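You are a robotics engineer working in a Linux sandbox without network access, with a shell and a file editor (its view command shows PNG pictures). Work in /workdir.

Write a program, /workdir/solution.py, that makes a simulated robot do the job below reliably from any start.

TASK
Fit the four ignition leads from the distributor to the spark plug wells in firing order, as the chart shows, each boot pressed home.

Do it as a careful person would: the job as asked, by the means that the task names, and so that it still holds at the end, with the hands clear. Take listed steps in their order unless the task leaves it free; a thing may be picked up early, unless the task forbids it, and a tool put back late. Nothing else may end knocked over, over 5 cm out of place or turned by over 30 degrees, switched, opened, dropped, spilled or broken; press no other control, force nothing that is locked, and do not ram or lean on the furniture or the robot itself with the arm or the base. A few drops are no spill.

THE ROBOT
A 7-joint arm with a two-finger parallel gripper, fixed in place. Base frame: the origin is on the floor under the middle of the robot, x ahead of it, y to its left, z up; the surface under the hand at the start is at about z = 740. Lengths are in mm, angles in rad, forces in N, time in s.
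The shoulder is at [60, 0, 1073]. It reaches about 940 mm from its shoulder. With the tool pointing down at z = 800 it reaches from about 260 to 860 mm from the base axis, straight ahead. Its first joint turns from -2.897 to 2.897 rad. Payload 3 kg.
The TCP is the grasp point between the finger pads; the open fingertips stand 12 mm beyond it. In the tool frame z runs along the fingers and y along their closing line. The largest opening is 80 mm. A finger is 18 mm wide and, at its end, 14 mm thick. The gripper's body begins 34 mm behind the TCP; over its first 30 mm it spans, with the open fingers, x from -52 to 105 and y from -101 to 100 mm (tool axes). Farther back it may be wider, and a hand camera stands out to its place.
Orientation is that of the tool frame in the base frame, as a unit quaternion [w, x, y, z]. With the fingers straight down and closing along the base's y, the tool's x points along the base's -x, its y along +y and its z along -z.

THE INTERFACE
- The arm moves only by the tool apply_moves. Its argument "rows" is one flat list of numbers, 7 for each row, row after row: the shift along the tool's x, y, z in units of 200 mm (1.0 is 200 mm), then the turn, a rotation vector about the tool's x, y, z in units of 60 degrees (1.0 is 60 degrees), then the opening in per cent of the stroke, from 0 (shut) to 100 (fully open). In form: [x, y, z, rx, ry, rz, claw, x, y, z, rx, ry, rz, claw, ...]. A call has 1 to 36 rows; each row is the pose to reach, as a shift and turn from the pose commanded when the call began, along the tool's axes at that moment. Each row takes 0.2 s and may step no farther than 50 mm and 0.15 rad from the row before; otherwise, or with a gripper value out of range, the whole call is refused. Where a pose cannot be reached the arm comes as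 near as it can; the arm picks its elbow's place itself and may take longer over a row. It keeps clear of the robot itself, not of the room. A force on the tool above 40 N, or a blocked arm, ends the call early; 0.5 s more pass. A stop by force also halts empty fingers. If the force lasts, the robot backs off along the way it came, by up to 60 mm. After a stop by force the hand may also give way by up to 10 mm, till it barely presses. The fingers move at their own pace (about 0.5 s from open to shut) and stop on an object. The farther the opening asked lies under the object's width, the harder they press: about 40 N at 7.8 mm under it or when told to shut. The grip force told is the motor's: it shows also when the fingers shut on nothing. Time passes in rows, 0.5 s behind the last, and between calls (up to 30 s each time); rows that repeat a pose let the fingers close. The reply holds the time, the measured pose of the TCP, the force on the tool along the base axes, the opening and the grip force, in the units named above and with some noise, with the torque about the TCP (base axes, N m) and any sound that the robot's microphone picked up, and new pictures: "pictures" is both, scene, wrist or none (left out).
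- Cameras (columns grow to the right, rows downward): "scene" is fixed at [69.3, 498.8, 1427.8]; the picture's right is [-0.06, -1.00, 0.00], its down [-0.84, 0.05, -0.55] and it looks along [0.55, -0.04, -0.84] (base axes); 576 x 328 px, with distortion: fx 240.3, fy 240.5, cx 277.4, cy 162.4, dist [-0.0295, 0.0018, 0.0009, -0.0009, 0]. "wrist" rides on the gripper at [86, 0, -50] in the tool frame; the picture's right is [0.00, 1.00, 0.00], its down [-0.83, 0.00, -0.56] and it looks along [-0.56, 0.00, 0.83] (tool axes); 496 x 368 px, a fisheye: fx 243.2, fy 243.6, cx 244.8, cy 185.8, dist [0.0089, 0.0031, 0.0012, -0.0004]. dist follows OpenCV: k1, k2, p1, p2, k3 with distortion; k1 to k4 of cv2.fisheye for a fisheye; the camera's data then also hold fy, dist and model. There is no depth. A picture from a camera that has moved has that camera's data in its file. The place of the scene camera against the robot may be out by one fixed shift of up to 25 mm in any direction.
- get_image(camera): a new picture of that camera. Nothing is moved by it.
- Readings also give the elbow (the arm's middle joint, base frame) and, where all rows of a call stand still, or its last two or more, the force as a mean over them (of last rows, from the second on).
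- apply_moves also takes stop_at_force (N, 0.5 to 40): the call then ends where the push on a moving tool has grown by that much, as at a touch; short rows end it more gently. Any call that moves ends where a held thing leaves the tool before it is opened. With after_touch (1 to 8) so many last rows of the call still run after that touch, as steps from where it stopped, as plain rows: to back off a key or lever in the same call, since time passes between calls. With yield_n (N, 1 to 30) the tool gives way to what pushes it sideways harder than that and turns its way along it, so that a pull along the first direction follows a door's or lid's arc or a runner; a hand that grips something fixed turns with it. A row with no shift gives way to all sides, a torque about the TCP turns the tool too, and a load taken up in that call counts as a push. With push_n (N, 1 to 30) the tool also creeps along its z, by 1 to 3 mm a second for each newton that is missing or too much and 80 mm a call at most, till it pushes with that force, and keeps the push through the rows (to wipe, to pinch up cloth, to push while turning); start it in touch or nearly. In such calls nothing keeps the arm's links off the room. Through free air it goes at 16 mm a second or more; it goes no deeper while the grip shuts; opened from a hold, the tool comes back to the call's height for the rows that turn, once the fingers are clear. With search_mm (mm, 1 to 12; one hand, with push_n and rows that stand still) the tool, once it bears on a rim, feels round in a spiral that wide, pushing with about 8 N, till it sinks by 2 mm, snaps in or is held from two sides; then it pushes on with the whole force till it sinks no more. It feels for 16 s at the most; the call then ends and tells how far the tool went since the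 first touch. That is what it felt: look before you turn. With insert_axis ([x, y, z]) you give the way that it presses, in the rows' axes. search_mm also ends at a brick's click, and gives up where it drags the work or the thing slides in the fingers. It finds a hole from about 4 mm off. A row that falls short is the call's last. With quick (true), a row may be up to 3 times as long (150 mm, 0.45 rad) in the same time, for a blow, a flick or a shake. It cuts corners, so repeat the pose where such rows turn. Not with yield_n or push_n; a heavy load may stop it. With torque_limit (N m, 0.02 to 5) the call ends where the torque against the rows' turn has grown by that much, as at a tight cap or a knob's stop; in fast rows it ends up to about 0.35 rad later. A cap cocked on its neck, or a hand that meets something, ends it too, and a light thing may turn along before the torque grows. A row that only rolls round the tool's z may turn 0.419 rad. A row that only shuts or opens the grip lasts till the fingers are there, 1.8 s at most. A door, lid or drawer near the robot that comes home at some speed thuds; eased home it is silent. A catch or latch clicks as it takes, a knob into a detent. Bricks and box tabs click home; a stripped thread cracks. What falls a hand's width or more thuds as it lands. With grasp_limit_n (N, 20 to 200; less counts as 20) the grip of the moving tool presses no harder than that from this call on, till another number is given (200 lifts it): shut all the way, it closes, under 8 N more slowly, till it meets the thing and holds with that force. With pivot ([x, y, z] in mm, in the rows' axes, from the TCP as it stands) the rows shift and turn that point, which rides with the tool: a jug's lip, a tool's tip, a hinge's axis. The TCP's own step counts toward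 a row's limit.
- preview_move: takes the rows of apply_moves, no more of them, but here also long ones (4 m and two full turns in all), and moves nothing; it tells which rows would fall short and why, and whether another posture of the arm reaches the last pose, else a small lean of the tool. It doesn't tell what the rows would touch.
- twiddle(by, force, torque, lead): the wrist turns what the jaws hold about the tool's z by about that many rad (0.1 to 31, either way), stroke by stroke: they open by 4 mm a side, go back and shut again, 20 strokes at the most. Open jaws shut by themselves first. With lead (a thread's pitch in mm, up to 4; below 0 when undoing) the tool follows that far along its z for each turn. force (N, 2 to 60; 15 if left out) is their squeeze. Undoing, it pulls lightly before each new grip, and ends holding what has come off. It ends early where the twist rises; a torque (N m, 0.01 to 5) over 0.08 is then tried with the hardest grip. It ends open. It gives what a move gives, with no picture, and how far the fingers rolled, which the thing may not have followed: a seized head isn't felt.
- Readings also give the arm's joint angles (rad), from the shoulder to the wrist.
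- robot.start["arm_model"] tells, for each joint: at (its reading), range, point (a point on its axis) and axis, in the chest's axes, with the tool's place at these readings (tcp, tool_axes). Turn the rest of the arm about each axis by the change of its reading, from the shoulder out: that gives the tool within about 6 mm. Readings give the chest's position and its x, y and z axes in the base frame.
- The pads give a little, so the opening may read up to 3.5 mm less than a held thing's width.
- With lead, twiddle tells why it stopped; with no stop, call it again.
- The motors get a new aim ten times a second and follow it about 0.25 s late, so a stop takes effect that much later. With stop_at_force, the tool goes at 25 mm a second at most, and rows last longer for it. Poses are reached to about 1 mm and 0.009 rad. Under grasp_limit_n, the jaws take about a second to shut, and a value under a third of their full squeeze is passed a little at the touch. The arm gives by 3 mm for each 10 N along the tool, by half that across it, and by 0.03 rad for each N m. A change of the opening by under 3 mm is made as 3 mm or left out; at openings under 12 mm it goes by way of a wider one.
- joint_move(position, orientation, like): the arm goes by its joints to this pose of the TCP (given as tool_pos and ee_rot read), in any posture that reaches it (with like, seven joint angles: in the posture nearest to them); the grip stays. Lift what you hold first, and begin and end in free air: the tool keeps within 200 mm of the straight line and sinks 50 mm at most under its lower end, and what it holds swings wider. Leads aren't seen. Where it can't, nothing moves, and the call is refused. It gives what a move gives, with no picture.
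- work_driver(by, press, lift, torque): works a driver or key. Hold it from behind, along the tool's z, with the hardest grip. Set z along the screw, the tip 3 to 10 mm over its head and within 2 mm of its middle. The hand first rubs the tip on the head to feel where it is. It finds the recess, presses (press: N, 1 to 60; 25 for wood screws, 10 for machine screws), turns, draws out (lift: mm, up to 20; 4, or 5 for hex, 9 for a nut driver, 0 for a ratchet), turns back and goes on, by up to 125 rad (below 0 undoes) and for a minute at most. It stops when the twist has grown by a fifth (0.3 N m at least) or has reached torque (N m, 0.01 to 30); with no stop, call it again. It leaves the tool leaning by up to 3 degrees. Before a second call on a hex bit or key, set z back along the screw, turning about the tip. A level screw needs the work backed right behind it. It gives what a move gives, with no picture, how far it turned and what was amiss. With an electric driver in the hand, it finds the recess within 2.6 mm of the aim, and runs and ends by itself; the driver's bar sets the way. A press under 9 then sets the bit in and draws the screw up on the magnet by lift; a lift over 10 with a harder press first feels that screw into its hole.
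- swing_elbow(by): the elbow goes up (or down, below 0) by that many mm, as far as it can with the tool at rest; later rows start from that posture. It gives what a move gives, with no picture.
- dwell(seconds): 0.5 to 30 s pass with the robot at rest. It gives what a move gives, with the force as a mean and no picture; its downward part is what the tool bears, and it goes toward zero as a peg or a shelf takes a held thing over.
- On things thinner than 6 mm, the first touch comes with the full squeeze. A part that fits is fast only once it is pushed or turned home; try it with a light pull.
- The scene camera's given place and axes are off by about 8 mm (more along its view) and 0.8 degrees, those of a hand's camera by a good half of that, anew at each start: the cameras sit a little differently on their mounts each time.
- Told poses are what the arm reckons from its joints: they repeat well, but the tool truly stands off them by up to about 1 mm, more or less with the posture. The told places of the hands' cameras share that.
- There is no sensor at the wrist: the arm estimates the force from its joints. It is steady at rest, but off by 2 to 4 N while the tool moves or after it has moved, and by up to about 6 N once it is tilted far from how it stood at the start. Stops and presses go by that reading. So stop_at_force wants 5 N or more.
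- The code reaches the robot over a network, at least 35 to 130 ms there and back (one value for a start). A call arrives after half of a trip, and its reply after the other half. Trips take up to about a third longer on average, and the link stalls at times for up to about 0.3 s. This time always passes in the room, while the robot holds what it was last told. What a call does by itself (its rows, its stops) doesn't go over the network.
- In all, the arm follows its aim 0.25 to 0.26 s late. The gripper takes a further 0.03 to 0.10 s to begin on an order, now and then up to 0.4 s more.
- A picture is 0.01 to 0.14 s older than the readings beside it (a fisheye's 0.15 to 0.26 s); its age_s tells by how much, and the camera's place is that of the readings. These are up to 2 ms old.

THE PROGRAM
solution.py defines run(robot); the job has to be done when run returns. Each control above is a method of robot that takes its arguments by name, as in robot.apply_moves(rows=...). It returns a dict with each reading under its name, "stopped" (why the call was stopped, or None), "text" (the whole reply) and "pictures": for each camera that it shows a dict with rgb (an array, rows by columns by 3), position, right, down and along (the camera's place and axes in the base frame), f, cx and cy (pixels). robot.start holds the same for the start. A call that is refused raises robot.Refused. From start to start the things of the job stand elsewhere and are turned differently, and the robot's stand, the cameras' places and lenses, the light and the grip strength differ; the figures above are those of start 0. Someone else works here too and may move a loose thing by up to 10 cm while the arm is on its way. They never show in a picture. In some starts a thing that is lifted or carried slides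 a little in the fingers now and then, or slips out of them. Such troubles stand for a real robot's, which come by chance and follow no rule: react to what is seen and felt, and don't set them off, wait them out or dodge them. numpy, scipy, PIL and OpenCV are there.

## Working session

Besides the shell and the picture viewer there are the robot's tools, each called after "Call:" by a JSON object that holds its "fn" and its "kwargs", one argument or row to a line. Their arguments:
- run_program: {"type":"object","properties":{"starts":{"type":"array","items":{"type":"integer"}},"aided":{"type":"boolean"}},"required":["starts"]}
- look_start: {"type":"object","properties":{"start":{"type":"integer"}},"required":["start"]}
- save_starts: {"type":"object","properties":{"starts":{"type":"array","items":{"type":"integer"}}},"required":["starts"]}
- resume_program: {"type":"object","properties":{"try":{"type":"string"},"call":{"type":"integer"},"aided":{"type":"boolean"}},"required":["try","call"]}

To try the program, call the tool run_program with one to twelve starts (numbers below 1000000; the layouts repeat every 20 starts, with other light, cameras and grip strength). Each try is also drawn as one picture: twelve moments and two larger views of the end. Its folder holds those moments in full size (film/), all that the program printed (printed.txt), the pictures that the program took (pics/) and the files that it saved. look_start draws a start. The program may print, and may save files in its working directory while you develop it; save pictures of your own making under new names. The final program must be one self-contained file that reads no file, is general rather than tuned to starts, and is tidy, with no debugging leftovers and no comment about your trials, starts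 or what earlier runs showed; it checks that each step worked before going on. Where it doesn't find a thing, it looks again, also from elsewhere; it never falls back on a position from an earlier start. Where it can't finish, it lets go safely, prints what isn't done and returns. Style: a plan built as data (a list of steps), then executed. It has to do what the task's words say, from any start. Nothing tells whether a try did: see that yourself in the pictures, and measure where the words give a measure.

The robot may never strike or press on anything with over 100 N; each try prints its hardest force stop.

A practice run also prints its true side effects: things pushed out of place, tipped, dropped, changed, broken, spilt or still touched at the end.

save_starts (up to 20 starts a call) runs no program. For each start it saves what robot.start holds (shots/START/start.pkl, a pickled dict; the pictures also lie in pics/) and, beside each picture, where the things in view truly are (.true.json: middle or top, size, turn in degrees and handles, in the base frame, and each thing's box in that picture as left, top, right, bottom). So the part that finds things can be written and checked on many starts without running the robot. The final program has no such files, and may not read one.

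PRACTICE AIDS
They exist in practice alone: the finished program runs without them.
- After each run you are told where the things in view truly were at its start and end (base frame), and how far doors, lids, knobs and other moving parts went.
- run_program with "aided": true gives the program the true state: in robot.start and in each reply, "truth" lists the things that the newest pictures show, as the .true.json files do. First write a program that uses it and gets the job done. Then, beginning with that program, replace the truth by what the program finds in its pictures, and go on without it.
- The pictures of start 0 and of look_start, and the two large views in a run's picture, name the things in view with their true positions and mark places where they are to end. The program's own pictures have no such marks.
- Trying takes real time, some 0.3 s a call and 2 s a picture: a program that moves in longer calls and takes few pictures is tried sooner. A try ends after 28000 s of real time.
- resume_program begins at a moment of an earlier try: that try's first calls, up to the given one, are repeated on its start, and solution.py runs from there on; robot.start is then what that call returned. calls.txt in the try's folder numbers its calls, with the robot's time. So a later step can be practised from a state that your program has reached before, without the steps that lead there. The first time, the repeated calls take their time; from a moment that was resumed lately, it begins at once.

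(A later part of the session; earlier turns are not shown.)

View /workdir/tmp/v.png

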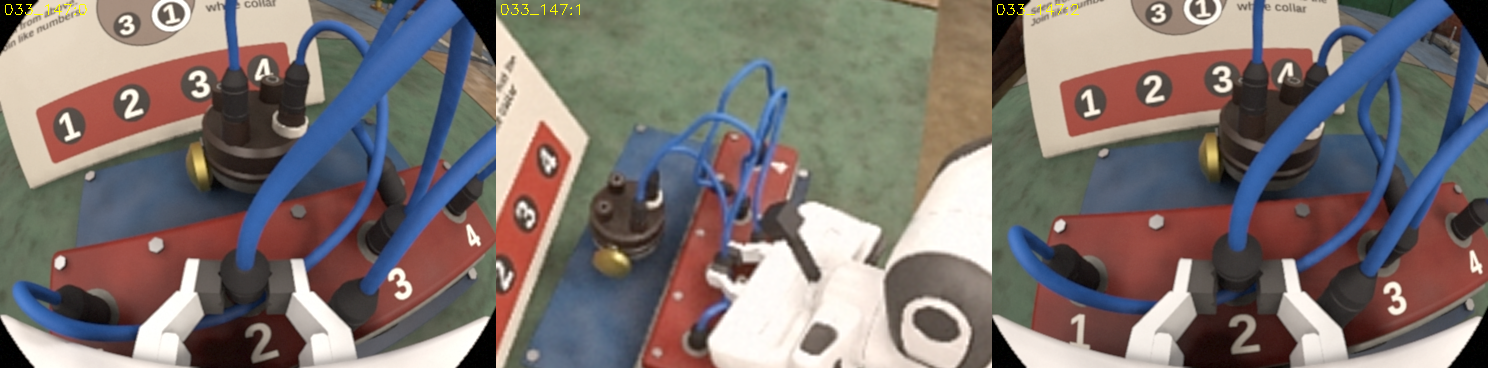

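```bash
cd /workdir; wc -l src/*.py; cat src/a_head.py src/b_view.py src/c_engine.py
```

```text
    99 src/a_head.py
   129 src/b_view.py
   187 src/c_engine.py
   380 src/d_leads.py
   138 src/e_room.py
   214 src/f_arm.py
   453 src/g_plan.py
    62 src/g_touch.py
   236 src/h1_hand.py
   173 src/h2_scout.py
   196 src/i_job.py
  2267 total
"""Fit four ignition leads between the distributor and the spark plug wells.

Lengths are in mm and angles in rad, in the robot's base frame unless a name says otherwise.
The engine frame has its origin on the valve cover midway between the wells; u runs from
well 1 to well 4 and v toward the distributor.
"""
from collections import Counter
from collections.abc import Callable
from contextlib import suppress
from dataclasses import dataclass, field, replace
from functools import cached_property, partial
from itertools import permutations, product

import cv2
import numpy as np
from scipy import ndimage
from scipy.optimize import least_squares
from scipy.spatial import cKDTree
from scipy.spatial.transform import Rotation

DEG = np.pi / 180
UP = np.array([0.0, 0.0, 1.0])

TABLE_Z = 740.0
TABLE_COLOUR = np.array([86.0, 100.0, 77.0])
COVER_HEIGHT = 70.0
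WELLS = np.array([[u, 0.0, 0.0] for u in (-123, -41, 41, 123)])
TOWERS = np.array([[20, 98, 26.4], [-20, 98, 26.4], [-20, 138, 26.4], [20, 138, 26.4]])  # clockwise
CHART_LEAN = 28 * DEG
CHART_TOWERS = np.array([[26, 148], [-26, 148], [-26, 200], [26, 200]])  # across and up its face, clockwise


class Trouble(Exception):
    """A step did not work."""


# ---------------------------------------------------------------- geometry

def unit(v):
    v = np.asarray(v, float)
    return v / np.maximum(np.linalg.norm(v, axis=-1, keepdims=True), 1e-12)


def norm(v):
    return np.linalg.norm(v, axis=-1)


def wrap(angle):
    return (angle + np.pi) % (2 * np.pi) - np.pi


def level(azimuth):
    """The level unit vector with this azimuth."""
    return np.stack([np.cos(azimuth), np.sin(azimuth), np.zeros_like(azimuth)], -1)


def azimuth_of(v):
    return np.arctan2(v[..., 1], v[..., 0])


def turn(rotvec):
    return Rotation.from_rotvec(rotvec).as_matrix()


def rotvec_of(matrix):
    return Rotation.from_matrix(matrix).as_rotvec()


def swing(a, b):
    """The rotation vector of the shortest turn that takes direction a to direction b."""
    axis = np.cross(a, b)
    return unit(axis) * np.arctan2(norm(axis), np.sum(a * b, -1))[..., None]


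def across(axis):
    """Two unit vectors at right angles to this axis and to each other."""
    first = unit(np.cross(axis, np.where(np.abs(axis[..., 2:]) < 0.9, UP, [1.0, 0, 0])))
    return first, np.cross(axis, first)


def lean(heading, tilt):
    """Tool axes with the fingers tilted from straight down toward the heading, the camera behind."""
    z = np.sin(tilt) * level(heading) - np.cos(tilt) * UP
    x = -np.cos(tilt) * level(heading) - np.sin(tilt) * UP
    return np.stack([x, np.cross(z, x), z], -1)


def lattice(*ticks):
    """All combinations of these coordinates, one in each row."""
    return np.stack(np.meshgrid(*ticks, indexing="ij"), -1).reshape(-1, len(ticks)).astype(float)


def span(low, high, step):
    return np.linspace(low, high, int(round((high - low) / step)) + 1)


def ramp(x, zero, one):
    return np.clip((x - zero) / (one - zero), 0, 1)


# ---------------------------------------------------------------- pictures

class View:
    """A picture, its camera and the colour classes of its pixels."""

    def __init__(self, picture, tool=None, masks=()):
        self.picture, self.tool, self.masks = picture, tool, list(masks)
        self.middle = np.array([picture["cx"], picture["cy"]])
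        self.remount(np.zeros(7))

    def remount(self, mount):
        """Correct the camera's told place by a shift and a turn along its own axes, and its focal length."""
        self.mount = mount
        told = np.array([self.picture[name] for name in ("right", "down", "along")], float).T
        self.position = np.array(self.picture["position"], float) + told @ mount[:3]
        self.axes = told @ turn(mount[3:6])
        self.focal = np.array([self.picture["f"], self.picture.get("fy", self.picture["f"])]) * (1 + mount[6])
        return self

    def without(self, masks):
        """This view, blind to some convex bodies, each given by its corners."""
        return View(self.picture, self.tool, self.masks + masks).remount(self.mount)

    def project(self, points):
        x, y, z = np.moveaxis((points - self.position) @ self.axes, -1, 0)
        k = self.picture.get("dist", np.zeros(5))
        if self.picture.get("model") == "fisheye":
            radius = np.hypot(x, y) + 1e-9
            angle = np.arctan2(radius, z)
            a2 = angle * angle
            scale = angle * (1 + a2 * (k[0] + a2 * (k[1] + a2 * (k[2] + a2 * k[3])))) / radius
        else:
            z = np.maximum(z, 1e-3)
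            r2 = np.minimum((x * x + y * y) / (z * z), 3)
            scale = (1 + r2 * (k[0] + r2 * k[1])) / z
        return np.stack([x * scale, y * scale], -1) * self.focal + self.middle

    def sample(self, image, points):
        """The values of an image of this view where these points show; 0 outside it."""
        return pick(image, self.project(points))

    @cached_property
    def colour(self):
        return cv2.GaussianBlur(np.asarray(self.picture["rgb"], np.float32), (0, 0), 0.6)

    @cached_property
    def shares(self):
        """The shares of red, green and blue in each pixel."""
        lifted = self.colour + 6
        return np.moveaxis(lifted / lifted.sum(-1, keepdims=True), -1, 0)

    @cached_property
    def seen(self):
        """1 where the picture shows neither a masked body nor the lens's rim."""
        rows, columns = np.indices(self.colour.shape[:2])
        mask = np.ones(rows.shape, np.uint8)
        if self.tool is not None:
            mask[np.hypot(columns - self.middle[0], rows - self.middle[1]) > 1.07 * self.focal[0]] = 0
        for corners in self.masks:
            cv2.fillConvexPoly(mask, cv2.convexHull(self.project(corners).round().astype(np.int32)), 0)
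        return cv2.erode(mask, np.ones((5, 5), np.uint8), borderValue=0).astype(np.float32)

    @cached_property
    def red(self):
        r, g, _ = self.shares
        return ramp(r - g, 0.17, 0.3) * self.seen

    @cached_property
    def blue(self):
        r, g, b = self.shares
        return ramp(b - np.maximum(r, g), 0.03, 0.11) * self.seen

    @cached_property
    def green(self):
        r, g, b = self.shares
        return ramp(g - (r + b) / 2, 0.02, 0.04) * ramp(g - np.maximum(r, b), -0.03, 0) * self.seen

    @cached_property
    def cable(self):
        r, g, b = self.shares
        return ramp(b - np.maximum(r, g), 0.09, 0.19) * self.seen

    @cached_property
    def ridge(self):
        """Like cable, but highest along the middle of a thin stripe."""
        fine, wide = (cv2.GaussianBlur(self.cable, (0, 0), sigma) for sigma in (1.5, 9))
        return 1.4 * fine * (1 - 0.7 * wide)

    @cached_property
    def opponent(self):
        """Brightness and two colour differences, for finding edges."""
        mix = np.array([[1 / 3, 1 / 3, 1 / 3], [-1.25, 2.5, -1.25], [0.8, 0, -0.8]], np.float32)
        return cv2.GaussianBlur(self.colour, (0, 0), 0.6) @ mix.T

    @cached_property
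    def brass(self):
        """Yellow to red, as brass mirrors the cover that it stands on."""
        r, g, b = self.shares
        return ramp(r - b, 0.1, 0.18) * ramp(r - g, -0.02, 0.03) * self.seen

    @cached_property
    def rubber(self):
        """Dark grey, also where the cover's red blurs into it."""
        r, g, b = self.shares
        grey = ramp(np.abs(g - (r + b) / 2), 0.048, 0.018) * ramp(np.abs(r - b - 0.04), 0.14, 0.07)
        tinged = ramp(np.abs(r - g - 0.1), 0.14, 0.06) * ramp(np.abs(g - b - 0.01), 0.055, 0.025)
        return np.maximum(grey, tinged) * ramp(self.colour.max(-1), 115, 80) * self.seen


def pick(image, pixels):
    """Interpolate an image at any array of pixel places."""
    flat = pixels.reshape(-1, 2).astype(np.float32)
    count = len(flat)
    sheet = np.concatenate([flat, np.zeros((1024 - count % 1024, 2), np.float32)]).reshape(-1, 1024, 2)
    values = cv2.remap(image, sheet, None, cv2.INTER_LINEAR)
    return values.reshape((-1,) + image.shape[2:])[:count].reshape(pixels.shape[:-1] + image.shape[2:])


def hand_outline(pose, opening):
    """Convex parts of what the wrist camera sees of the hand."""
    gap = opening / 2
    parts = [lattice((-60, 22), (y, y + 21), (-70, -29)) for y in range(-105, 105, 21)]
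    for side in (-1, 1):
        pad = lattice((-10, 10), side * np.array([gap - 1, gap + 15]), (-8, 13))
        root = lattice((-12, 12), side * np.array([gap + 8, gap + 29]), (-40, -24))
        parts += [pad, root, np.concatenate([pad[pad[:, 2] < 0], root[root[:, 2] > -30]])]
    return [pose[0] + part @ pose[1].T for part in parts]


# ---------------------------------------------------------------- finding the engine

@dataclass
class Frame:
    """An upright frame; its second axis has this azimuth."""
    origin: np.ndarray
    azimuth: float

    @property
    def axes(self):
        return np.column_stack([level(self.azimuth - np.pi / 2), level(self.azimuth), UP])

    def world(self, local):
        return self.origin + np.asarray(local, float) @ self.axes.T

    def local(self, world):
        return (world - self.origin) @ self.axes


def placed(frames, local):
    """Points of a pattern placed in each of many frames, given as rows of x, y, z and azimuth."""
    u, v = level(frames[:, 3] - np.pi / 2)[:, None], level(frames[:, 3])[:, None]
    return frames[:, None, :3] + local[:, :1] * u + local[:, 1:2] * v + local[:, 2:] * UP


def engine_match(view, frames):
    """How well (up to 1) the red cover, its rings and the blue plate show in each of these frames."""
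    ring = np.concatenate([well + 12.5 * level(span(0, 300, 60) * DEG) for well in WELLS])
    cover = np.concatenate([lattice((-148, -97, -67, -15, 15, 67, 97, 148), (-36, -10, 18), [0]),
                            lattice(WELLS[:, 0], (22, 37), [0])])
    beside = np.concatenate([lattice(span(-150, 150, 50), (-78, 66), [0]), lattice((-180, 180), (-30, 0, 30), [0])])
    plate = lattice((-165, -125, -85, 85, 125, 165), (110, 150), [-61])
    red, blue = 2 * view.red - view.seen, 2 * view.blue - view.seen
    terms = ((red, cover, 0.4), (red, ring, -0.15), (red, beside, -0.25), (blue, plate, 0.2))
    return sum(weight * view.sample(image, placed(frames, pattern)).mean(1) for image, pattern, weight in terms)


def climb(score, seeds, steps, rounds=4, keep=12):
    """Maximise a score of rows of numbers by ever finer lattices round the best rows."""
    moves = lattice(*[(-step, 0, step) if step else [0] for step in steps])
    rows = seeds[np.argsort(-score(seeds))[:keep]]
    for size in np.repeat(0.5 ** np.arange(rounds), 2):
        tried = rows[:, None] + size * moves
        values = score(tried.reshape(-1, len(steps))).reshape(len(rows), -1)
        rows, best = tried[np.arange(len(rows)), values.argmax(1)], values.max(1)
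    order = np.argsort(-best)
    return rows[order], best[order]


def spot_engine(view):
    """The likeliest engine frame in one picture, and its score."""
    height = TABLE_Z + COVER_HEIGHT
    places = lattice(span(-900, 900, 14), span(-900, 900, 14), [height])
    places = places[view.sample(cv2.dilate(view.red, np.ones((9, 9))), places) > 0.5]
    if not len(places):
        return None, -1.0
    azimuths = span(0, 352, 8) * DEG
    seeds = np.column_stack([np.repeat(places, len(azimuths), 0), np.tile(azimuths, len(places))])
    rows, scores = climb(lambda frames: engine_match(view, frames), seeds, (8, 8, 0, 4 * DEG), keep=30)
    return Frame(rows[0, :3], rows[0, 3]), scores[0]


def white_balance(view, engine):
    """The gains for red, green and blue that take the camera's colour cast off the table round the engine."""
    table = engine.world(np.concatenate([lattice(span(-280, 280, 10), (-130, -110, -90), [-COVER_HEIGHT]),
                                         lattice((-270, -240, 240, 270), span(-60, 160, 10), [-COVER_HEIGHT])]))
    gains = TABLE_COLOUR / np.median(view.sample(view.colour, table)[view.sample(view.seen, table) > 0.9], 0)
    return np.clip(np.nan_to_num(gains / gains.mean(), nan=1), 0.8, 1.25)


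def patch(view, image, centre, reach, step):
    """A square of the level plane round a point, as seen from above; rows go along x."""
    ticks = span(-reach, reach, step)
    points = (centre + lattice(ticks, ticks, [0])).reshape(len(ticks), len(ticks), 3)
    return view.sample(image, points), points


def find_ring(view, centre, is_well, reach):
    """The pixel at the middle of the well's or tower's ring near a point; None if it doesn't show."""
    step, size = 0.25, 18.0 if is_well else 7.0
    red, green, _ = np.moveaxis(view.colour, -1, 0)
    image, points = patch(view, red - green if is_well else green, centre, size + reach, step)
    if patch(view, view.seen, centre, size, 2)[0].mean() < 0.97:
        return None
    ticks = span(-size, size, step)
    radius = np.hypot(*np.meshgrid(ticks, ticks))
    if is_well:
        shapes = [(radius > 15) + 0.7 * ((radius > 7.5) & (radius < 10))]
    else:
        shapes = [(radius < 5.0) * np.where(radius > 3.5, 1.0, inner) for inner in (-0.4, 0.2, 1.0)]
    blur = 0.9 * norm(centre - view.position) / view.focal[0] / step
    scores = np.max([cv2.matchTemplate(image, cv2.GaussianBlur(shape.astype(np.float32), (0, 0), blur),
                                       cv2.TM_CCOEFF_NORMED) for shape in shapes], 0)
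    row, column = np.unravel_index(scores.argmax(), scores.shape)
    if scores.max() < 0.6 or min(row, column) == 0 or max(row, column) == len(scores) - 1:
        return None
    return view.project(points[row + len(ticks) // 2, column + len(ticks) // 2])


def calibrate(views, engine):
    """Fit the wrist camera's mount, the engine's frame and its eight sockets to several views."""
    nominal = np.concatenate([WELLS, TOWERS])

    def unpack(x):
        frame = Frame(engine.origin + x[7:10], engine.azimuth + x[10] / 200)
        return x[:7] / [1, 1, 1, 200, 200, 200, 1000], frame, frame.world(nominal + x[11:].reshape(-1, 3))

    def misfit(x):
        mount, _, sockets = unpack(x)
        errors = [view.remount(mount).project(sockets[index]) - pixel for view, index, pixel in sightings]
        return np.concatenate(errors + [x[:7] / 20, x[9:10] / 3, x[11:] / 1.5])

    x = np.zeros(11 + nominal.size)
    for reach, count in ((16, 4), (6, 8), (3, 8)):
        mount, _, sockets = unpack(x)
        sightings = [(view, index, find_ring(view.remount(mount), sockets[index], index < 4, reach))
                     for view in views for index in range(count)]
        sightings = [sighting for sighting in sightings if sighting[2] is not None]
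        fit = least_squares(misfit, x, loss="soft_l1", f_scale=0.6)
        x = fit.x
    errors = np.abs(misfit(x)[:2 * len(sightings)])
    note("calibrate", len(sightings), "rms", np.sqrt(np.mean(errors ** 2)), "max", errors.max(), "mount", x[:7], "z", unpack(x)[1].origin)  # DEV
    if len(sightings) < 20 or np.median(errors) > 1:
        raise Trouble("the engine does not show clearly enough")
    return unpack(x)


def on_chart(points):
    """Points given across and up the chart's face, in the frame at the middle of its lower edge."""
    return points @ np.array([[1, 0, 0], [0, np.sin(CHART_LEAN), np.cos(CHART_LEAN)]])


def spot_chart(views, engine):
    """The frame of the chart that stands behind the engine, found by its red strip."""
    strip = on_chart(np.concatenate([lattice(span(-154, 154, 22), (27, 84)), lattice((-154, -82, 0, 82, 154), [56])]))
    around = on_chart(np.concatenate([lattice(span(-154, 154, 22), (12, 99)),
                                      lattice([-169, *WELLS[:, 0], 169], (44, 68))]))

    def score(frames):
        return np.mean([view.sample(2 * view.red - view.seen, placed(frames, pattern)).mean(1) * sign
                        for view in views for pattern, sign in ((strip, 1), (around, -1))], 0)

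    seeds = lattice(span(-300, 300, 25), span(140, 400, 13), [-COVER_HEIGHT], span(-40, 40, 8) * DEG)
    seeds = np.column_stack([engine.world(seeds[:, :3]), engine.azimuth + seeds[:, 3]])
    rows, scores = climb(score, seeds, (10, 10, 0, 4 * DEG))
    note("chart", engine.local(rows[0, :3]), wrap(rows[0, 3] - engine.azimuth) / DEG, scores[0])  # DEV
    if scores[0] < 0.15:
        raise Trouble("the chart is not in sight")
    return Frame(rows[0, :3], rows[0, 3])


def read_chart(views, chart):
    """The cylinders' numbers round the chart's distributor, clockwise from 1.

    The figures on the drawn cap are compared with the figures 1 to 4 on the drawn cover.
    """
    disc = lattice(span(-1, 1, 0.1), span(-1, 1, 0.1))
    disc = disc[norm(disc) <= 1]

    def glyphs(view, centres, radius):
        points = chart.world(on_chart(centres[:, None] + radius * disc))
        grey = view.sample(view.colour[..., 1], points)
        return unit(grey - grey.mean(1, keepdims=True)) * (view.sample(view.seen, points).min() > 0.99)

    figures = unit([sum(glyphs(view, np.array([[u, 56]]), 19.5)[0] for view in views) for u in WELLS[:, 0]])
    shifts = lattice(span(-5, 5, 1), span(-5, 5, 1))
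    likeness = np.array([np.max([(glyphs(view, centre + shifts, 14) @ figures.T).max(0) for view in views], 0)
                         for centre in CHART_TOWERS])
    ranked = sorted(permutations(range(4)), key=lambda order: -likeness[range(4), order].sum())
    best, second = (likeness[range(4), order] for order in ranked[:2])
    note("read", ranked[0], best, second)  # DEV
    if best.min() < 0.6 or best.sum() - second.sum() < 0.15:
        raise Trouble("the chart can't be read")
    return [int(number) + 1 for number in np.roll(ranked[0], -ranked[0].index(0))]


def collared_tower(views, towers):
    """The index of the tower with the white collar."""
    collar = 11.2 * level(span(0, 345, 15) * DEG) - 14 * UP
    brightness = np.median([view.sample(view.colour.min(-1) * view.seen, towers[:, None] + collar).mean(1)
                            for view in views], 0)
    note("collar", brightness)  # DEV
    if brightness.max() < 1.25 * np.sort(brightness)[-2]:
        raise Trouble("no tower shows a white collar")
    return int(brightness.argmax())
```

```bash
cd /workdir; cat src/d_leads.py src/e_room.py
```

```text
# ---------------------------------------------------------------- finding the leads

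BOOT_BACK = 34.0  # from a boot's shoulder back to where the cable leaves it
CABLE_RADIUS = 3.5
CABLE_LENGTH = 344.0
TRACE_STEP = 8.0
LEAST_SUPPORT = 0.12


@dataclass(frozen=True)
class Kind:
    name: str
    radius: float
    tip_radius: float
    tip_length: float
    tip_colour: str


PLUG = Kind("plug boot", 9.5, 6.0, 28.0, "rubber")
PIN = Kind("distributor boot", 8.0, 3.25, 15.0, "brass")
CABLE = Kind("cable", CABLE_RADIUS, CABLE_RADIUS, 8.0, "cable")  # a piece of cable is taken like a thin boot


def other_kind(kind):
    return PIN if kind is PLUG else PLUG


@dataclass(eq=False)
class Boot:
    """A boot by the middle of its shoulder and the direction of its tip."""
    kind: Kind
    shoulder: np.ndarray
    axis: np.ndarray

    def at(self, along):
        return self.shoulder + np.multiply.outer(along, self.axis)

    @property
    def tip(self):
        return self.at(self.kind.tip_length)

    @property
    def tail(self):
        return self.at(-BOOT_BACK)

    @property
    def row(self):
        return np.concatenate([self.at(-12), self.axis])

    def balls(self):
        body, tip = span(-31, -3, 7), span(4, self.kind.tip_length - 4, 6)
        radii = np.repeat([self.kind.radius, self.kind.tip_radius], [len(body), len(tip)])
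        return np.column_stack([self.at(np.concatenate([body, tip])), radii])

    def corners(self):
        """Points round the body, for masking it."""
        ring = level(span(0, 330, 30) * DEG)[:, :2] @ across(self.axis)
        rings = (0, self.kind.radius), (8 - BOOT_BACK, self.kind.radius), (2 - BOOT_BACK, CABLE_RADIUS)
        return np.concatenate([self.at(along) + radius * ring for along, radius in rings])

    def raised(self, height):
        return Boot(self.kind, self.shoulder + height * UP, self.axis)

    def into(self, pose):
        return Boot(self.kind, (self.shoulder - pose[0]) @ pose[1], self.axis @ pose[1])

    def out_of(self, pose):
        return Boot(self.kind, pose[0] + pose[1] @ self.shoulder, pose[1] @ self.axis)


@dataclass(eq=False)
class Lead:
    """A lead's boots by their kind, as far as they were seen, and its cable's centre line from the first of them."""
    boots: dict
    line: np.ndarray = None
    votes: np.ndarray = None  # how clearly the cable shows on each step of that line
    grasps: Counter = field(default_factory=Counter)  # how often each part was taken on the engine to move it
    presses: Counter = field(default_factory=Counter)  # and how often to press it once more

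    @property
    def support(self):
        """How well the line follows a cable from boot to boot, without gaps or kinks."""
        kinks = np.sum(np.diff(self.line, 2, axis=0) ** 2) / TRACE_STEP ** 2
        gap = sum(norm(end - boot.tail) for end, boot in zip(self.line[[0, -1]], self.boots.values()))
        return (self.votes.mean() + self.votes.min()) / 2 - kinks / 15 - gap / 100

    @property
    def side(self):
        """1 if the cable runs off to the left of the plug boot, seen from its tip and from above, else -1."""
        plug = self.boots.get(PLUG) or self.boots[PIN]
        return 1 if np.cross(plug.axis, plug.shoulder - self.line[-4:].mean(0))[2] > 0 else -1

    @property
    def is_relaxed(self):
        """Whether the lead lies in the shape in which it will hang, with its boots side by side."""
        if len(self.boots) < 2:
            return False
        plug, pin = self.boots[PLUG], self.boots[PIN]
        outward, gap = self.side * unit(np.cross(plug.axis, UP)), pin.tail - plug.tail
        return gap @ outward > 20 and -33 < gap @ plug.axis < 18 and -15 * DEG < np.arctan2(pin.axis @ outward, pin.axis @ plug.axis) < 36 * DEG

    @property
    def huddling(self):
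        """How surely (0 to 1) the boots will hang close together, as they do where the loop is bent toward the plug boot."""
        return ramp(self.side * self.bulk()[1], 0.15, 0) if self.is_relaxed else 0

    def bulk(self, up=UP):
        """Where the cable lies from the plug boot: along its axis, across it, and toward a hand that comes from up."""
        axis = self.boots[PLUG].axis
        sideways = unit(np.cross(axis, up))
        return np.array([axis, sideways, np.cross(sideways, axis)]) @ unit(self.line.mean(0) - self.line[0])

    def cable_pieces(self, steps, way):
        """The pieces of cable that show clearly so many steps from the line's start (way 1) or end (-1); they point there."""
        line, votes = self.line[::way], self.votes[::way]
        return [Boot(CABLE, line[step], unit(line[step] - line[step + 4])) for step in steps if votes[step:step + 4].mean() > 0.55]

    def lies_under(self, other):
        """Whether the other lead crosses over this one."""
        mine, others = (np.concatenate([lead.cable_balls()] + [boot.balls() for boot in lead.boots.values()]) for lead in (self, other))
        apart = others[:, None] - mine
        crossing = norm(apart[..., :2]) < 6
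        return crossing.any() and apart[crossing, 2].mean() > 0

    def cable_balls(self):
        points = np.concatenate([self.line, (self.line[1:] + self.line[:-1]) / 2])
        return np.column_stack([points, np.full(len(points), CABLE_RADIUS)])


def boot_of(kind, row):
    return Boot(kind, row[:3] + 12 * unit(row[3:]), unit(row[3:]))


def standing_at(kind, spot):
    """A boot that stands upright on its tip."""
    return Boot(kind, spot + kind.tip_length * UP, -UP)


def arch(first, second):
    """The likely line of the cable between two boots that stand upright."""
    angles, chord = span(0, 180, 4)[:, None] * DEG, second.tail - first.tail
    height = np.sqrt(max(CABLE_LENGTH ** 2 - 1.2 * norm(chord) ** 2, 0)) / 2.15
    return first.tail + chord * (1 - np.cos(angles)) / 2 + height * np.sin(angles) * UP


def box_distance(points, low, high):
    excess = np.maximum(np.array(low) - points, points - np.array(high))
    return norm(np.maximum(excess, 0)) + np.minimum(excess.max(-1), 0)


def solid_gap(local):
    """The distance from points in the engine frame to the valve cover or the table."""
    return np.minimum(box_distance(local, (-158, -45, -80), (158, 45, 0)), local[..., 2] + COVER_HEIGHT)


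def directions(count):
    """Unit vectors spread evenly over the sphere."""
    height = 1 - (2 * np.arange(count) + 1) / count
    return np.sqrt(1 - height ** 2)[:, None] * level(2.39996 * np.arange(count)) + height[:, None] * UP


class Sight:
    """Several views of the room as it stands, and what they show together."""

    def __init__(self, views, engine):
        self.views, self.engine = views, engine

    def trust(self, view, points):
        """How much a view tells about these points: nothing if they are hidden, less from afar."""
        eye = self.engine.local(view.position)
        ray = self.engine.local(points) - eye + 1e-6
        weight = view.sample(view.seen, points) * np.maximum(ramp(norm(ray), 540, 320), 0.08)
        for box in (((-158, -45, -80), (158, 45, -2)), ((-33, 85, -80), (33, 151, 9))):
            near, far = np.sort((np.array(box).reshape(2, *[1] * (ray.ndim - 1), 3) - eye) / ray, 0)
            weight = weight * (np.maximum(near.max(-1), 0) > np.minimum(far.min(-1), 1))
        return weight

    def vote(self, colour, points, doubt=0.3, along=None):
        """The share of the views that show this colour class at each point, or on a line along a direction."""
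        weights = [self.trust(view, points) for view in self.views]
        if along is not None:
            weights = [weight * ramp(norm(np.cross(along, unit(points - view.position))), 0.1, 0.6)
                       for view, weight in zip(self.views, weights)]
        votes = sum(w * view.sample(getattr(view, colour), points) for view, w in zip(self.views, weights))
        return votes / (sum(weights) + doubt)

    def boot_match(self, kind, rows):
        """How well (up to 1) a boot shows in each of these poses, given as its middle and axis."""
        axis = unit(rows[:, 3:])
        shoulder = rows[:, :3] + 12 * axis
        radius, length = kind.radius, kind.tip_length
        terms = (("rubber", lattice((-25, -14, -3), (-0.7 * radius, 0.7 * radius)), 0.3),
                 (kind.tip_colour, lattice(length * np.array([0.35, 0.6, 0.82]), [0]), 0.2),
                 ("cable", lattice((-37, -43), [0]), 0.25),
                 ("rubber", lattice((-20, -7), (-radius - 3.5, radius + 3.5)), -0.11),
                 ("rubber", np.concatenate([lattice([length / 2], (-kind.tip_radius - 5, kind.tip_radius + 5)),
                                            lattice([length + 5], (-2, 2))]), -0.14))
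        totals, weights = np.zeros((len(terms), len(rows))), np.full((len(terms), len(rows)), 0.2)
        for view in self.views:
            toward = unit(view.position - shoulder)
            side, facing = np.cross(toward, axis), np.sum(toward * axis, 1)[:, None]
            trust = self.trust(view, rows[:, :3])[:, None]
            for index, (colour, pattern, share) in enumerate(terms):
                evidence = 2 * getattr(view, colour) - view.seen + view.cable * (share > 0 and colour != "cable")
                along = pattern[:, 0]
                points = shoulder[:, None] + pattern[:, :1] * axis[:, None] + pattern[:, 1:] * unit(side)[:, None]
                beyond = np.maximum(along, -26 - along)
                peeping = ramp(beyond * norm(side)[:, None] - radius * np.abs(facing), -1, 2)
                weight = trust * np.where((beyond > 0) & (along * facing < 0), peeping, 1)
                totals[index] += (weight * view.sample(evidence, points)).mean(1)
                weights[index] += weight.mean(1)
        sunk = -solid_gap(self.engine.local(shoulder + length * axis))
        return [share for _, _, share in terms] @ (totals / weights) + 0.05 * ramp(sunk, -4, -1.5) - 0.35 * ramp(sunk, 1, 9)

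    def search(self, kind, seeds, keep=8):
        """The boots that the best of these seed poses lead to, each with its score, the best first."""
        random = np.random.default_rng(0)
        rows = seeds[np.argsort(-self.boot_match(kind, seeds))[:keep]]
        for size in np.geomspace(4, 0.7, 7):
            moves = random.normal(size=(60, 6)) * np.repeat([size, size / 22], 3) * (np.arange(60) > 0)[:, None]
            tried = rows[:, None] + moves
            values = self.boot_match(kind, tried.reshape(-1, 6)).reshape(len(rows), -1)
            rows, scores = tried[np.arange(len(rows)), values.argmax(1)], values.max(1)
        return [(boot_of(kind, rows[index]), scores[index]) for index in np.argsort(-scores)]

    def seeds_among(self, places, axes):
        """The poses, at these places and with these axes, that show rubber with a cable behind it."""
        places = places[self.vote("rubber", places) > 0.55]
        seeds = np.hstack([np.repeat(places, len(axes), 0), np.tile(axes, (len(places), 1))])
        return seeds[self.vote("cable", seeds[:, :3] - 28 * seeds[:, 3:]) > 0.4]

    def boots_among(self, places, kinds=(PLUG, PIN)):
        """All boots whose middle lies at one of these places."""
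        seeds, found = self.seeds_among(places, np.concatenate([directions(160), level(span(0, 350, 10) * DEG)])), []
        for kind in kinds if len(seeds) else ():
            scores = self.boot_match(kind, seeds)
            while scores.max() > 0.25:
                near = norm(seeds[:, :3] - seeds[scores.argmax(), :3]) < 17
                found.append(self.search(kind, seeds[near], keep=6)[0])
                scores[near] = 0
        boots = []
        for boot, score in sorted(found, key=lambda pair: -pair[1]):
            if score > 0.55 and all(norm(boot.balls()[:, None, :3] - other.balls()[:, :3]).min() > 7 for other in boots):
                boots.append(boot)
                note("    found", boot.kind.name, self.engine.local(boot.shoulder), boot.axis @ self.engine.axes, score)  # DEV
        return [self.laid_flat(self.refine(boot)) for boot in boots]

    def leads_among(self, places):
        """All leads that have a boot at one of these places; boots are paired by the cable that shows between them."""
        boots, leads = self.boots_among(places), []
        pairs = [self.traced(Lead({PLUG: plug, PIN: pin})) for plug, pin in permutations(boots, 2)
                 if plug.kind is PLUG and pin.kind is PIN and norm(plug.tail - pin.tail) < CABLE_LENGTH - 40]
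        note("    pairs", [(round(norm(lead.line[0] - lead.line[-1])), round(lead.support, 2)) for lead in pairs])  # DEV
        merits = {lead: lead.support + 0.12 * lead.is_relaxed for lead in pairs if any(map(self.is_clear, lead.boots.values()))}
        for lead in sorted(merits, key=merits.get, reverse=True):
            if merits[lead] > LEAST_SUPPORT and all(boot in boots for boot in lead.boots.values()):
                boots = [boot for boot in boots if boot not in lead.boots.values()]
                leads.append(lead)
        return leads + [self.traced(Lead({boot.kind: boot})) for boot in boots if self.is_clear(boot)]

    def clearness(self, boot):
        return self.search(boot.kind, boot.row[None])[0][1]

    def is_clear(self, boot):
        return self.clearness(boot) > 0.66

    def laid_flat(self, boot):
        """A boot that all but lies on the table is taken to lie on it."""
        middle, height = boot.at(-12), self.engine.origin[2] - COVER_HEIGHT + boot.kind.radius
        if abs(boot.axis[2]) > 0.11 or middle[2] > height + 4.5:
            return boot
        return boot_of(boot.kind, np.array([*middle[:2], height, *boot.axis[:2], 0]))

    def refine(self, boot, stiffness=0.25):
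        """Fit a boot's outline to the edges in the views; stiffness holds it to its pose so far."""

        def moved(x):
            return boot_of(boot.kind, boot.row + x / [1, 1, 1, 25, 25, 25])

        def misfit(x):
            errors = [weight * np.sum((view.project(outline(moved(x), view)[0]) - pixels) * normals, 1)
                      for view, pixels, normals, weight in edges]
            return np.concatenate(errors + [stiffness * x])

        x = np.zeros(6)
        for reach in (2.6, 1.8, 1.3):
            edges = []
            for view in self.views:
                points, outward, usable = outline(moved(x), view)
                pixels, normals, strength = nearest_edges(view, points, outward, reach)
                edges.append((view, pixels, normals, usable * strength * (self.trust(view, points) > 0.3)))
            x = least_squares(misfit, x, loss="soft_l1", f_scale=0.4).x
        return moved(x)

    def standout(self, seat, other_boots):
        """How far a boot stands out of its seat, told by where its cable begins."""
        rises, total = span(-3, seat.kind.tip_length - 2, 0.25), 0
        for view in self.views:
            toward = unit(view.position - seat.tail)
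            points = seat.at(-BOOT_BACK - rises[:, None] - span(-4, 4, 0.5)) + CABLE_RADIUS * unit(toward * [1, 1, 0])
            open_sight = other_boots(points[:, ::8, None] + span(15, 90, 5)[:, None] * toward).min((1, 2)) > 0
            weight = open_sight * self.trust(view, points).min(1) * ramp(norm(toward[:2]), 0.25, 0.6)
            total = total + weight * ramp(view.sample(view.cable, points) @ np.sign(span(-4, 4, 0.5)) / 8, 0.3, 1)
        note("    standout", seat.kind.name, rises[total.argmax()], total.max())  # DEV
        return max(rises[total.argmax()], 0) if total.max() > 0.3 else 0

    def presence(self, boot):
        """How well (up to 2) rubber, with a cable coming out of it, shows where this boot should be."""
        body, cable = boot.at(span(-30, -14, 4)), boot.at(span(-46, -38, 4))
        terms = (("rubber", body, 1), ("cable", body, 0.5), ("cable", cable, 1))
        return sum(share * self.vote(colour, points, 0.01).mean() for colour, points, share in terms)

    def traced(self, lead):
        """Give a lead its line: the cable is followed from each known boot, and the better line is kept."""
        first, *others = lead.boots.values()
        lines = [self.trace(first, *others)] + [self.trace(other, first)[::-1] for other in others]
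        best = max((Lead(lead.boots, line, self.vote("ridge", np.linspace(line[:-1], line[1:], 3, endpoint=False, axis=1)))
                    for line in lines), key=lambda found: found.support)
        lead.line, lead.votes = best.line, best.votes
        on_table = self.engine.origin[2] - COVER_HEIGHT + CABLE_RADIUS
        lead.line[lead.line[:, 2] < on_table + 2, 2] = on_table
        return lead

    def trace(self, boot, other=None):
        """Follow the cable from a boot, toward its other boot if that is known; gives its centre line."""
        bends = np.concatenate([[[0, 0]]] + [size * level(span(0, 315, 45) * DEG + size)[:, :2] for size in (0.17, 0.4)])
        lines, headings, scores = boot.tail[None, None], -boot.axis[None], np.zeros(1)
        for remaining in span(CABLE_LENGTH - TRACE_STEP, 0, -TRACE_STEP):
            first, second = across(headings)
            tried = unit(headings[:, None] + bends[:, :1] * first[:, None] + bends[:, 1:] * second[:, None])
            points = lines[:, -1:] + TRACE_STEP * tried
            gains = self.vote("ridge", points, 0.8, tried) - 0.5 * norm(bends) ** 2
            gains -= ramp(self.engine.local(points)[..., 2] + COVER_HEIGHT, 3, -2)
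            if other is not None:
                lead_in = min(remaining, 12)
                gains -= np.maximum(norm(points - other.at(-BOOT_BACK - lead_in)) - remaining + lead_in - 8, 0) / 10
            totals = (scores[:, None] + gains).ravel()
            order = np.argsort(-totals)
            order = order[np.sort(np.unique(points.reshape(-1, 3)[order] // 2.5, axis=0, return_index=True)[1])][:120]
            lines = np.concatenate([lines[order // len(bends)], points.reshape(-1, 1, 3)[order]], 1)
            headings, scores = tried.reshape(-1, 3)[order], totals[order]
        return lines[0]


def outline(boot, view):
    """Points on a boot's outline in a view, the outward direction at each, and which of them can show."""
    kind, axis = boot.kind, boot.axis
    toward = unit(view.position - boot.shoulder)
    side = unit(np.cross(axis, toward))
    front = np.cross(side, axis)
    facing, broadside = toward @ axis, toward @ front
    along = np.concatenate([np.linspace(-23, -3, 7), np.linspace(3, kind.tip_length - 4, 7), [-37]])
    radii = np.repeat([kind.radius, kind.tip_radius, CABLE_RADIUS], [7, 7, 1])[:, None]
    beyond = np.where(along > 0, along, -26 - along)
    behind_body = (along * facing < 0) & (radii[:, 0] < kind.radius)
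    usable = ~behind_body | (beyond * broadside > kind.radius * abs(facing))
    end_on = unit(boot.tip - view.position) @ axis
    onward = axis * np.sqrt(1 - end_on ** 2) + front * end_on
    ends = [boot.at(kind.tip_length - 3) + (kind.tip_radius - 3) * np.sign(end_on) * front + 3 * onward,
            boot.tail + CABLE_RADIUS * front,
            boot.shoulder + (kind.tip_radius if facing > 0 else kind.radius) * front]
    end_use = [2.0 * (facing > -0.8), 2.0 * (-0.9 < facing < 0.6), 2.0 * (kind is PIN and abs(facing) < 0.8)]
    return (np.concatenate([boot.at(along) + radii * side, boot.at(along) - radii * side, ends]),
            np.array([side] * len(along) + [-side] * len(along) + [onward, onward, onward]),
            np.concatenate([usable, usable, end_use]))


def nearest_edges(view, points, outward, reach):
    """The strongest edge within reach (mm) of each point, the normal in the picture, and its strength."""
    pixels = view.project(points)
    per_mm = view.project(points + outward) - pixels
    normals = unit(per_mm)
    width = np.maximum(reach * norm(per_mm), 1.5)[:, None] * span(-1, 1, 0.05)
    line = pixels[:, None] + width[..., None] * normals[:, None]
    contrast = norm(pick(view.opponent, line + 0.8 * normals[:, None]) - pick(view.opponent, line - 0.8 * normals[:, None]))
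    best = contrast.argmax(1)
    inside = (best > 0) & (best < width.shape[1] - 1)
    return line[np.arange(len(line)), best], normals, inside * ramp(contrast.max(1), 5, 22)


# ---------------------------------------------------------------- room for the hand

CAMERA_PLACE = np.array([86.0, 0.0, -50.0])
CAMERA_SIGHT = unit([-0.56, 0.0, 0.83])


def balls(radius, *ticks):
    centres = lattice(*ticks)
    return np.column_stack([centres, np.full(len(centres), float(radius))])


def hand_balls(opening):
    """Balls (x, y, z, radius in the tool frame) that fill the fingers, and those that fill the rest."""
    sides = np.array([-1, 1])
    gap = opening / 2
    fingers = [balls(4, (-5.5, 5.5), np.outer(sides, [gap + 4, gap + 10]).ravel(), (-3, 8.5)),
               balls(6, (-4, 4), sides * (gap + 15), [-12]),
               balls(6, (-4.5, 4.5), sides * (gap + 21), [-25]),
               balls(10, [0], sides * (gap + 14), [-21])]
    body = [balls(12, (-10, 10), span(-92, 92, 23), [-45]),
            balls(27, [0], span(-78, 78, 26), (-62, -90)),
            balls(10, (-30, -44), (-10, 10), (-58, -82)),
            balls(25, [98], [0], [-67]),
            balls(16, [68], [0], [-84]), balls(16, [44], [0], [-96]),
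            balls(48, [0], [0], (-135, -170)), balls(72, [0], [0], (-215, -260))]
    return np.concatenate(fingers), np.concatenate(body)


def post_distance(points, top, radius):
    """The distance to an upright cylinder that ends at this top."""
    side, above = norm(points[..., :2] - top[:2]) - radius, points[..., 2] - top[2]
    return np.hypot(np.maximum(side, 0), np.maximum(above, 0)) + np.minimum(np.maximum(side, above), 0)


class Room:
    """What the hand must not strike: table, engine and chart, and what it should not brush: the leads."""

    def __init__(self):
        self.engine = self.sockets = self.chart = self.chart_half_width = self.off_table = None
        self.seats = {}  # (a lead's number, kind) -> the boot as it sits when home
        self.fitted = {}  # number -> the lead, once one of its boots is in its seat
        self.loose = []
        self.missed = []  # the latest poses, for taking or seating a boot, that came to nothing

    def place(self, engine, chart=None):
        """Note where the engine stands; until the chart is found, all the room behind the engine counts as taken."""
        self.engine = engine
        self.chart = chart or Frame(engine.world([0, 165, -COVER_HEIGHT]), engine.azimuth)
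        self.chart_half_width = 212.0 if chart else 330.0

    @property
    def leads(self):
        return [*self.fitted.values(), *self.loose]

    def is_home(self, number, kind):
        return number in self.fitted and self.fitted[number].boots.get(kind) is self.seats[number, kind]

    def is_entered(self, number, kind):
        boot, mouth = self.fitted[number].boots.get(kind), self.seats[number, kind].shoulder
        return boot is not None and norm((boot.tip - mouth)[:2]) < 3 and boot.tip[2] < mouth[2] - 1.5

    def burial(self, lead):
        """How much a loose lead lies under others; below 0 for one that lies on the engine."""
        under = sum(lead.lies_under(other) for other in self.loose if other is not lead)
        return 60 * under - max(lead.line[:, 2].max() - self.table - 15, 0)

    def misgivings(self, places, axes):
        """A price for those poses that are like one that came to nothing."""
        return sum((norm(places - place) < 25) * (15 + 30 * (axes[..., 2] @ tried[:, 2] > 0.8)) for place, tried in self.missed)

    @property
    def table(self):
        return self.engine.origin[2] - COVER_HEIGHT

    def map_table(self, sight):
        """Note the places round the engine where the green table top does not show."""
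        ticks = span(-720, 720, 16), span(-400, 400, 16)
        places = self.engine.world(lattice(*ticks, [-COVER_HEIGHT]))
        top = (sight.vote("green", places, 0.05) > 0.4) | (self.engine_distance(places) < 40)
        top = ndimage.binary_closing(top.reshape(len(ticks[0]), -1), iterations=3)
        self.off_table = places[~ndimage.binary_fill_holes(top).ravel()]

    def table_margin(self, points):
        return cKDTree(self.off_table[:, :2]).query(points[..., :2])[0]

    def engine_distance(self, points):
        local = self.engine.local(points)
        return np.min([box_distance(local, (-159, -46, -80), (159, 46, 0)),
                       box_distance(local, (-164, -54, -80), (164, 51, -22)),
                       box_distance(local, (-186, -73, -80), (186, 172, -58)),
                       box_distance(local, (-52, 98, -80), (0, 138, -12)),
                       post_distance(local, np.array([0, 118, 10]), 42),
                       post_distance(np.abs(local - [0, 118, -80]), np.array([20, 20, 107]), 11)], 0)

    def chart_distance(self, points):
        u, v, z = np.moveaxis(self.chart.local(points), -1, 0)
        face = z * np.sin(CHART_LEAN) - v * np.cos(CHART_LEAN)
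        return np.max([face, np.abs(u) - self.chart_half_width, z - 270, v - 210], 0) - 6

    def solid_distance(self, points):
        return np.min([points[..., 2] - self.table, self.engine_distance(points), self.chart_distance(points)], 0)

    def boot_distance(self, but=None):
        """Tells the distance to the boots and to the roots of their cables, which yield only a few mm."""
        boots = [boot for lead in self.leads for boot in lead.boots.values() if boot is not but]
        roots = [np.column_stack([boot.at(span(-60, -40, 5)), np.full(5, -4)]) for boot in boots]
        return ball_distance([boot.balls() for boot in boots] + roots)

    def cable_distance(self, but=None):
        return ball_distance([lead.cable_balls() for lead in self.leads if lead is not but])

    def any_distance(self):
        parts = self.solid_distance, self.boot_distance(), self.cable_distance()
        return lambda points: np.min([distance(points) for distance in parts], 0)


def ball_distance(groups):
    """A function that gives the distance from points to the nearest of these balls, up to about 120 mm."""
    spheres = np.concatenate(groups + [np.zeros((1, 4))])
    tree, radii = cKDTree(spheres[:, :3]), np.append(spheres[:, 3], 0)

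    def distance(points):
        gaps, nearest = tree.query(points, distance_upper_bound=120)
        return np.minimum(gaps, 120) - radii[nearest]

    return distance


def carried(places, axes, points):
    """Tool-frame points at each of many poses."""
    return places[:, None] + points[:, :3] @ axes.transpose(0, 2, 1)


def clearance(distance, places, axes, parts):
    """The least gap between these balls and what the distance function describes, at each pose."""
    return (distance(carried(places, axes, parts)) - parts[:, 3]).min(1)
```

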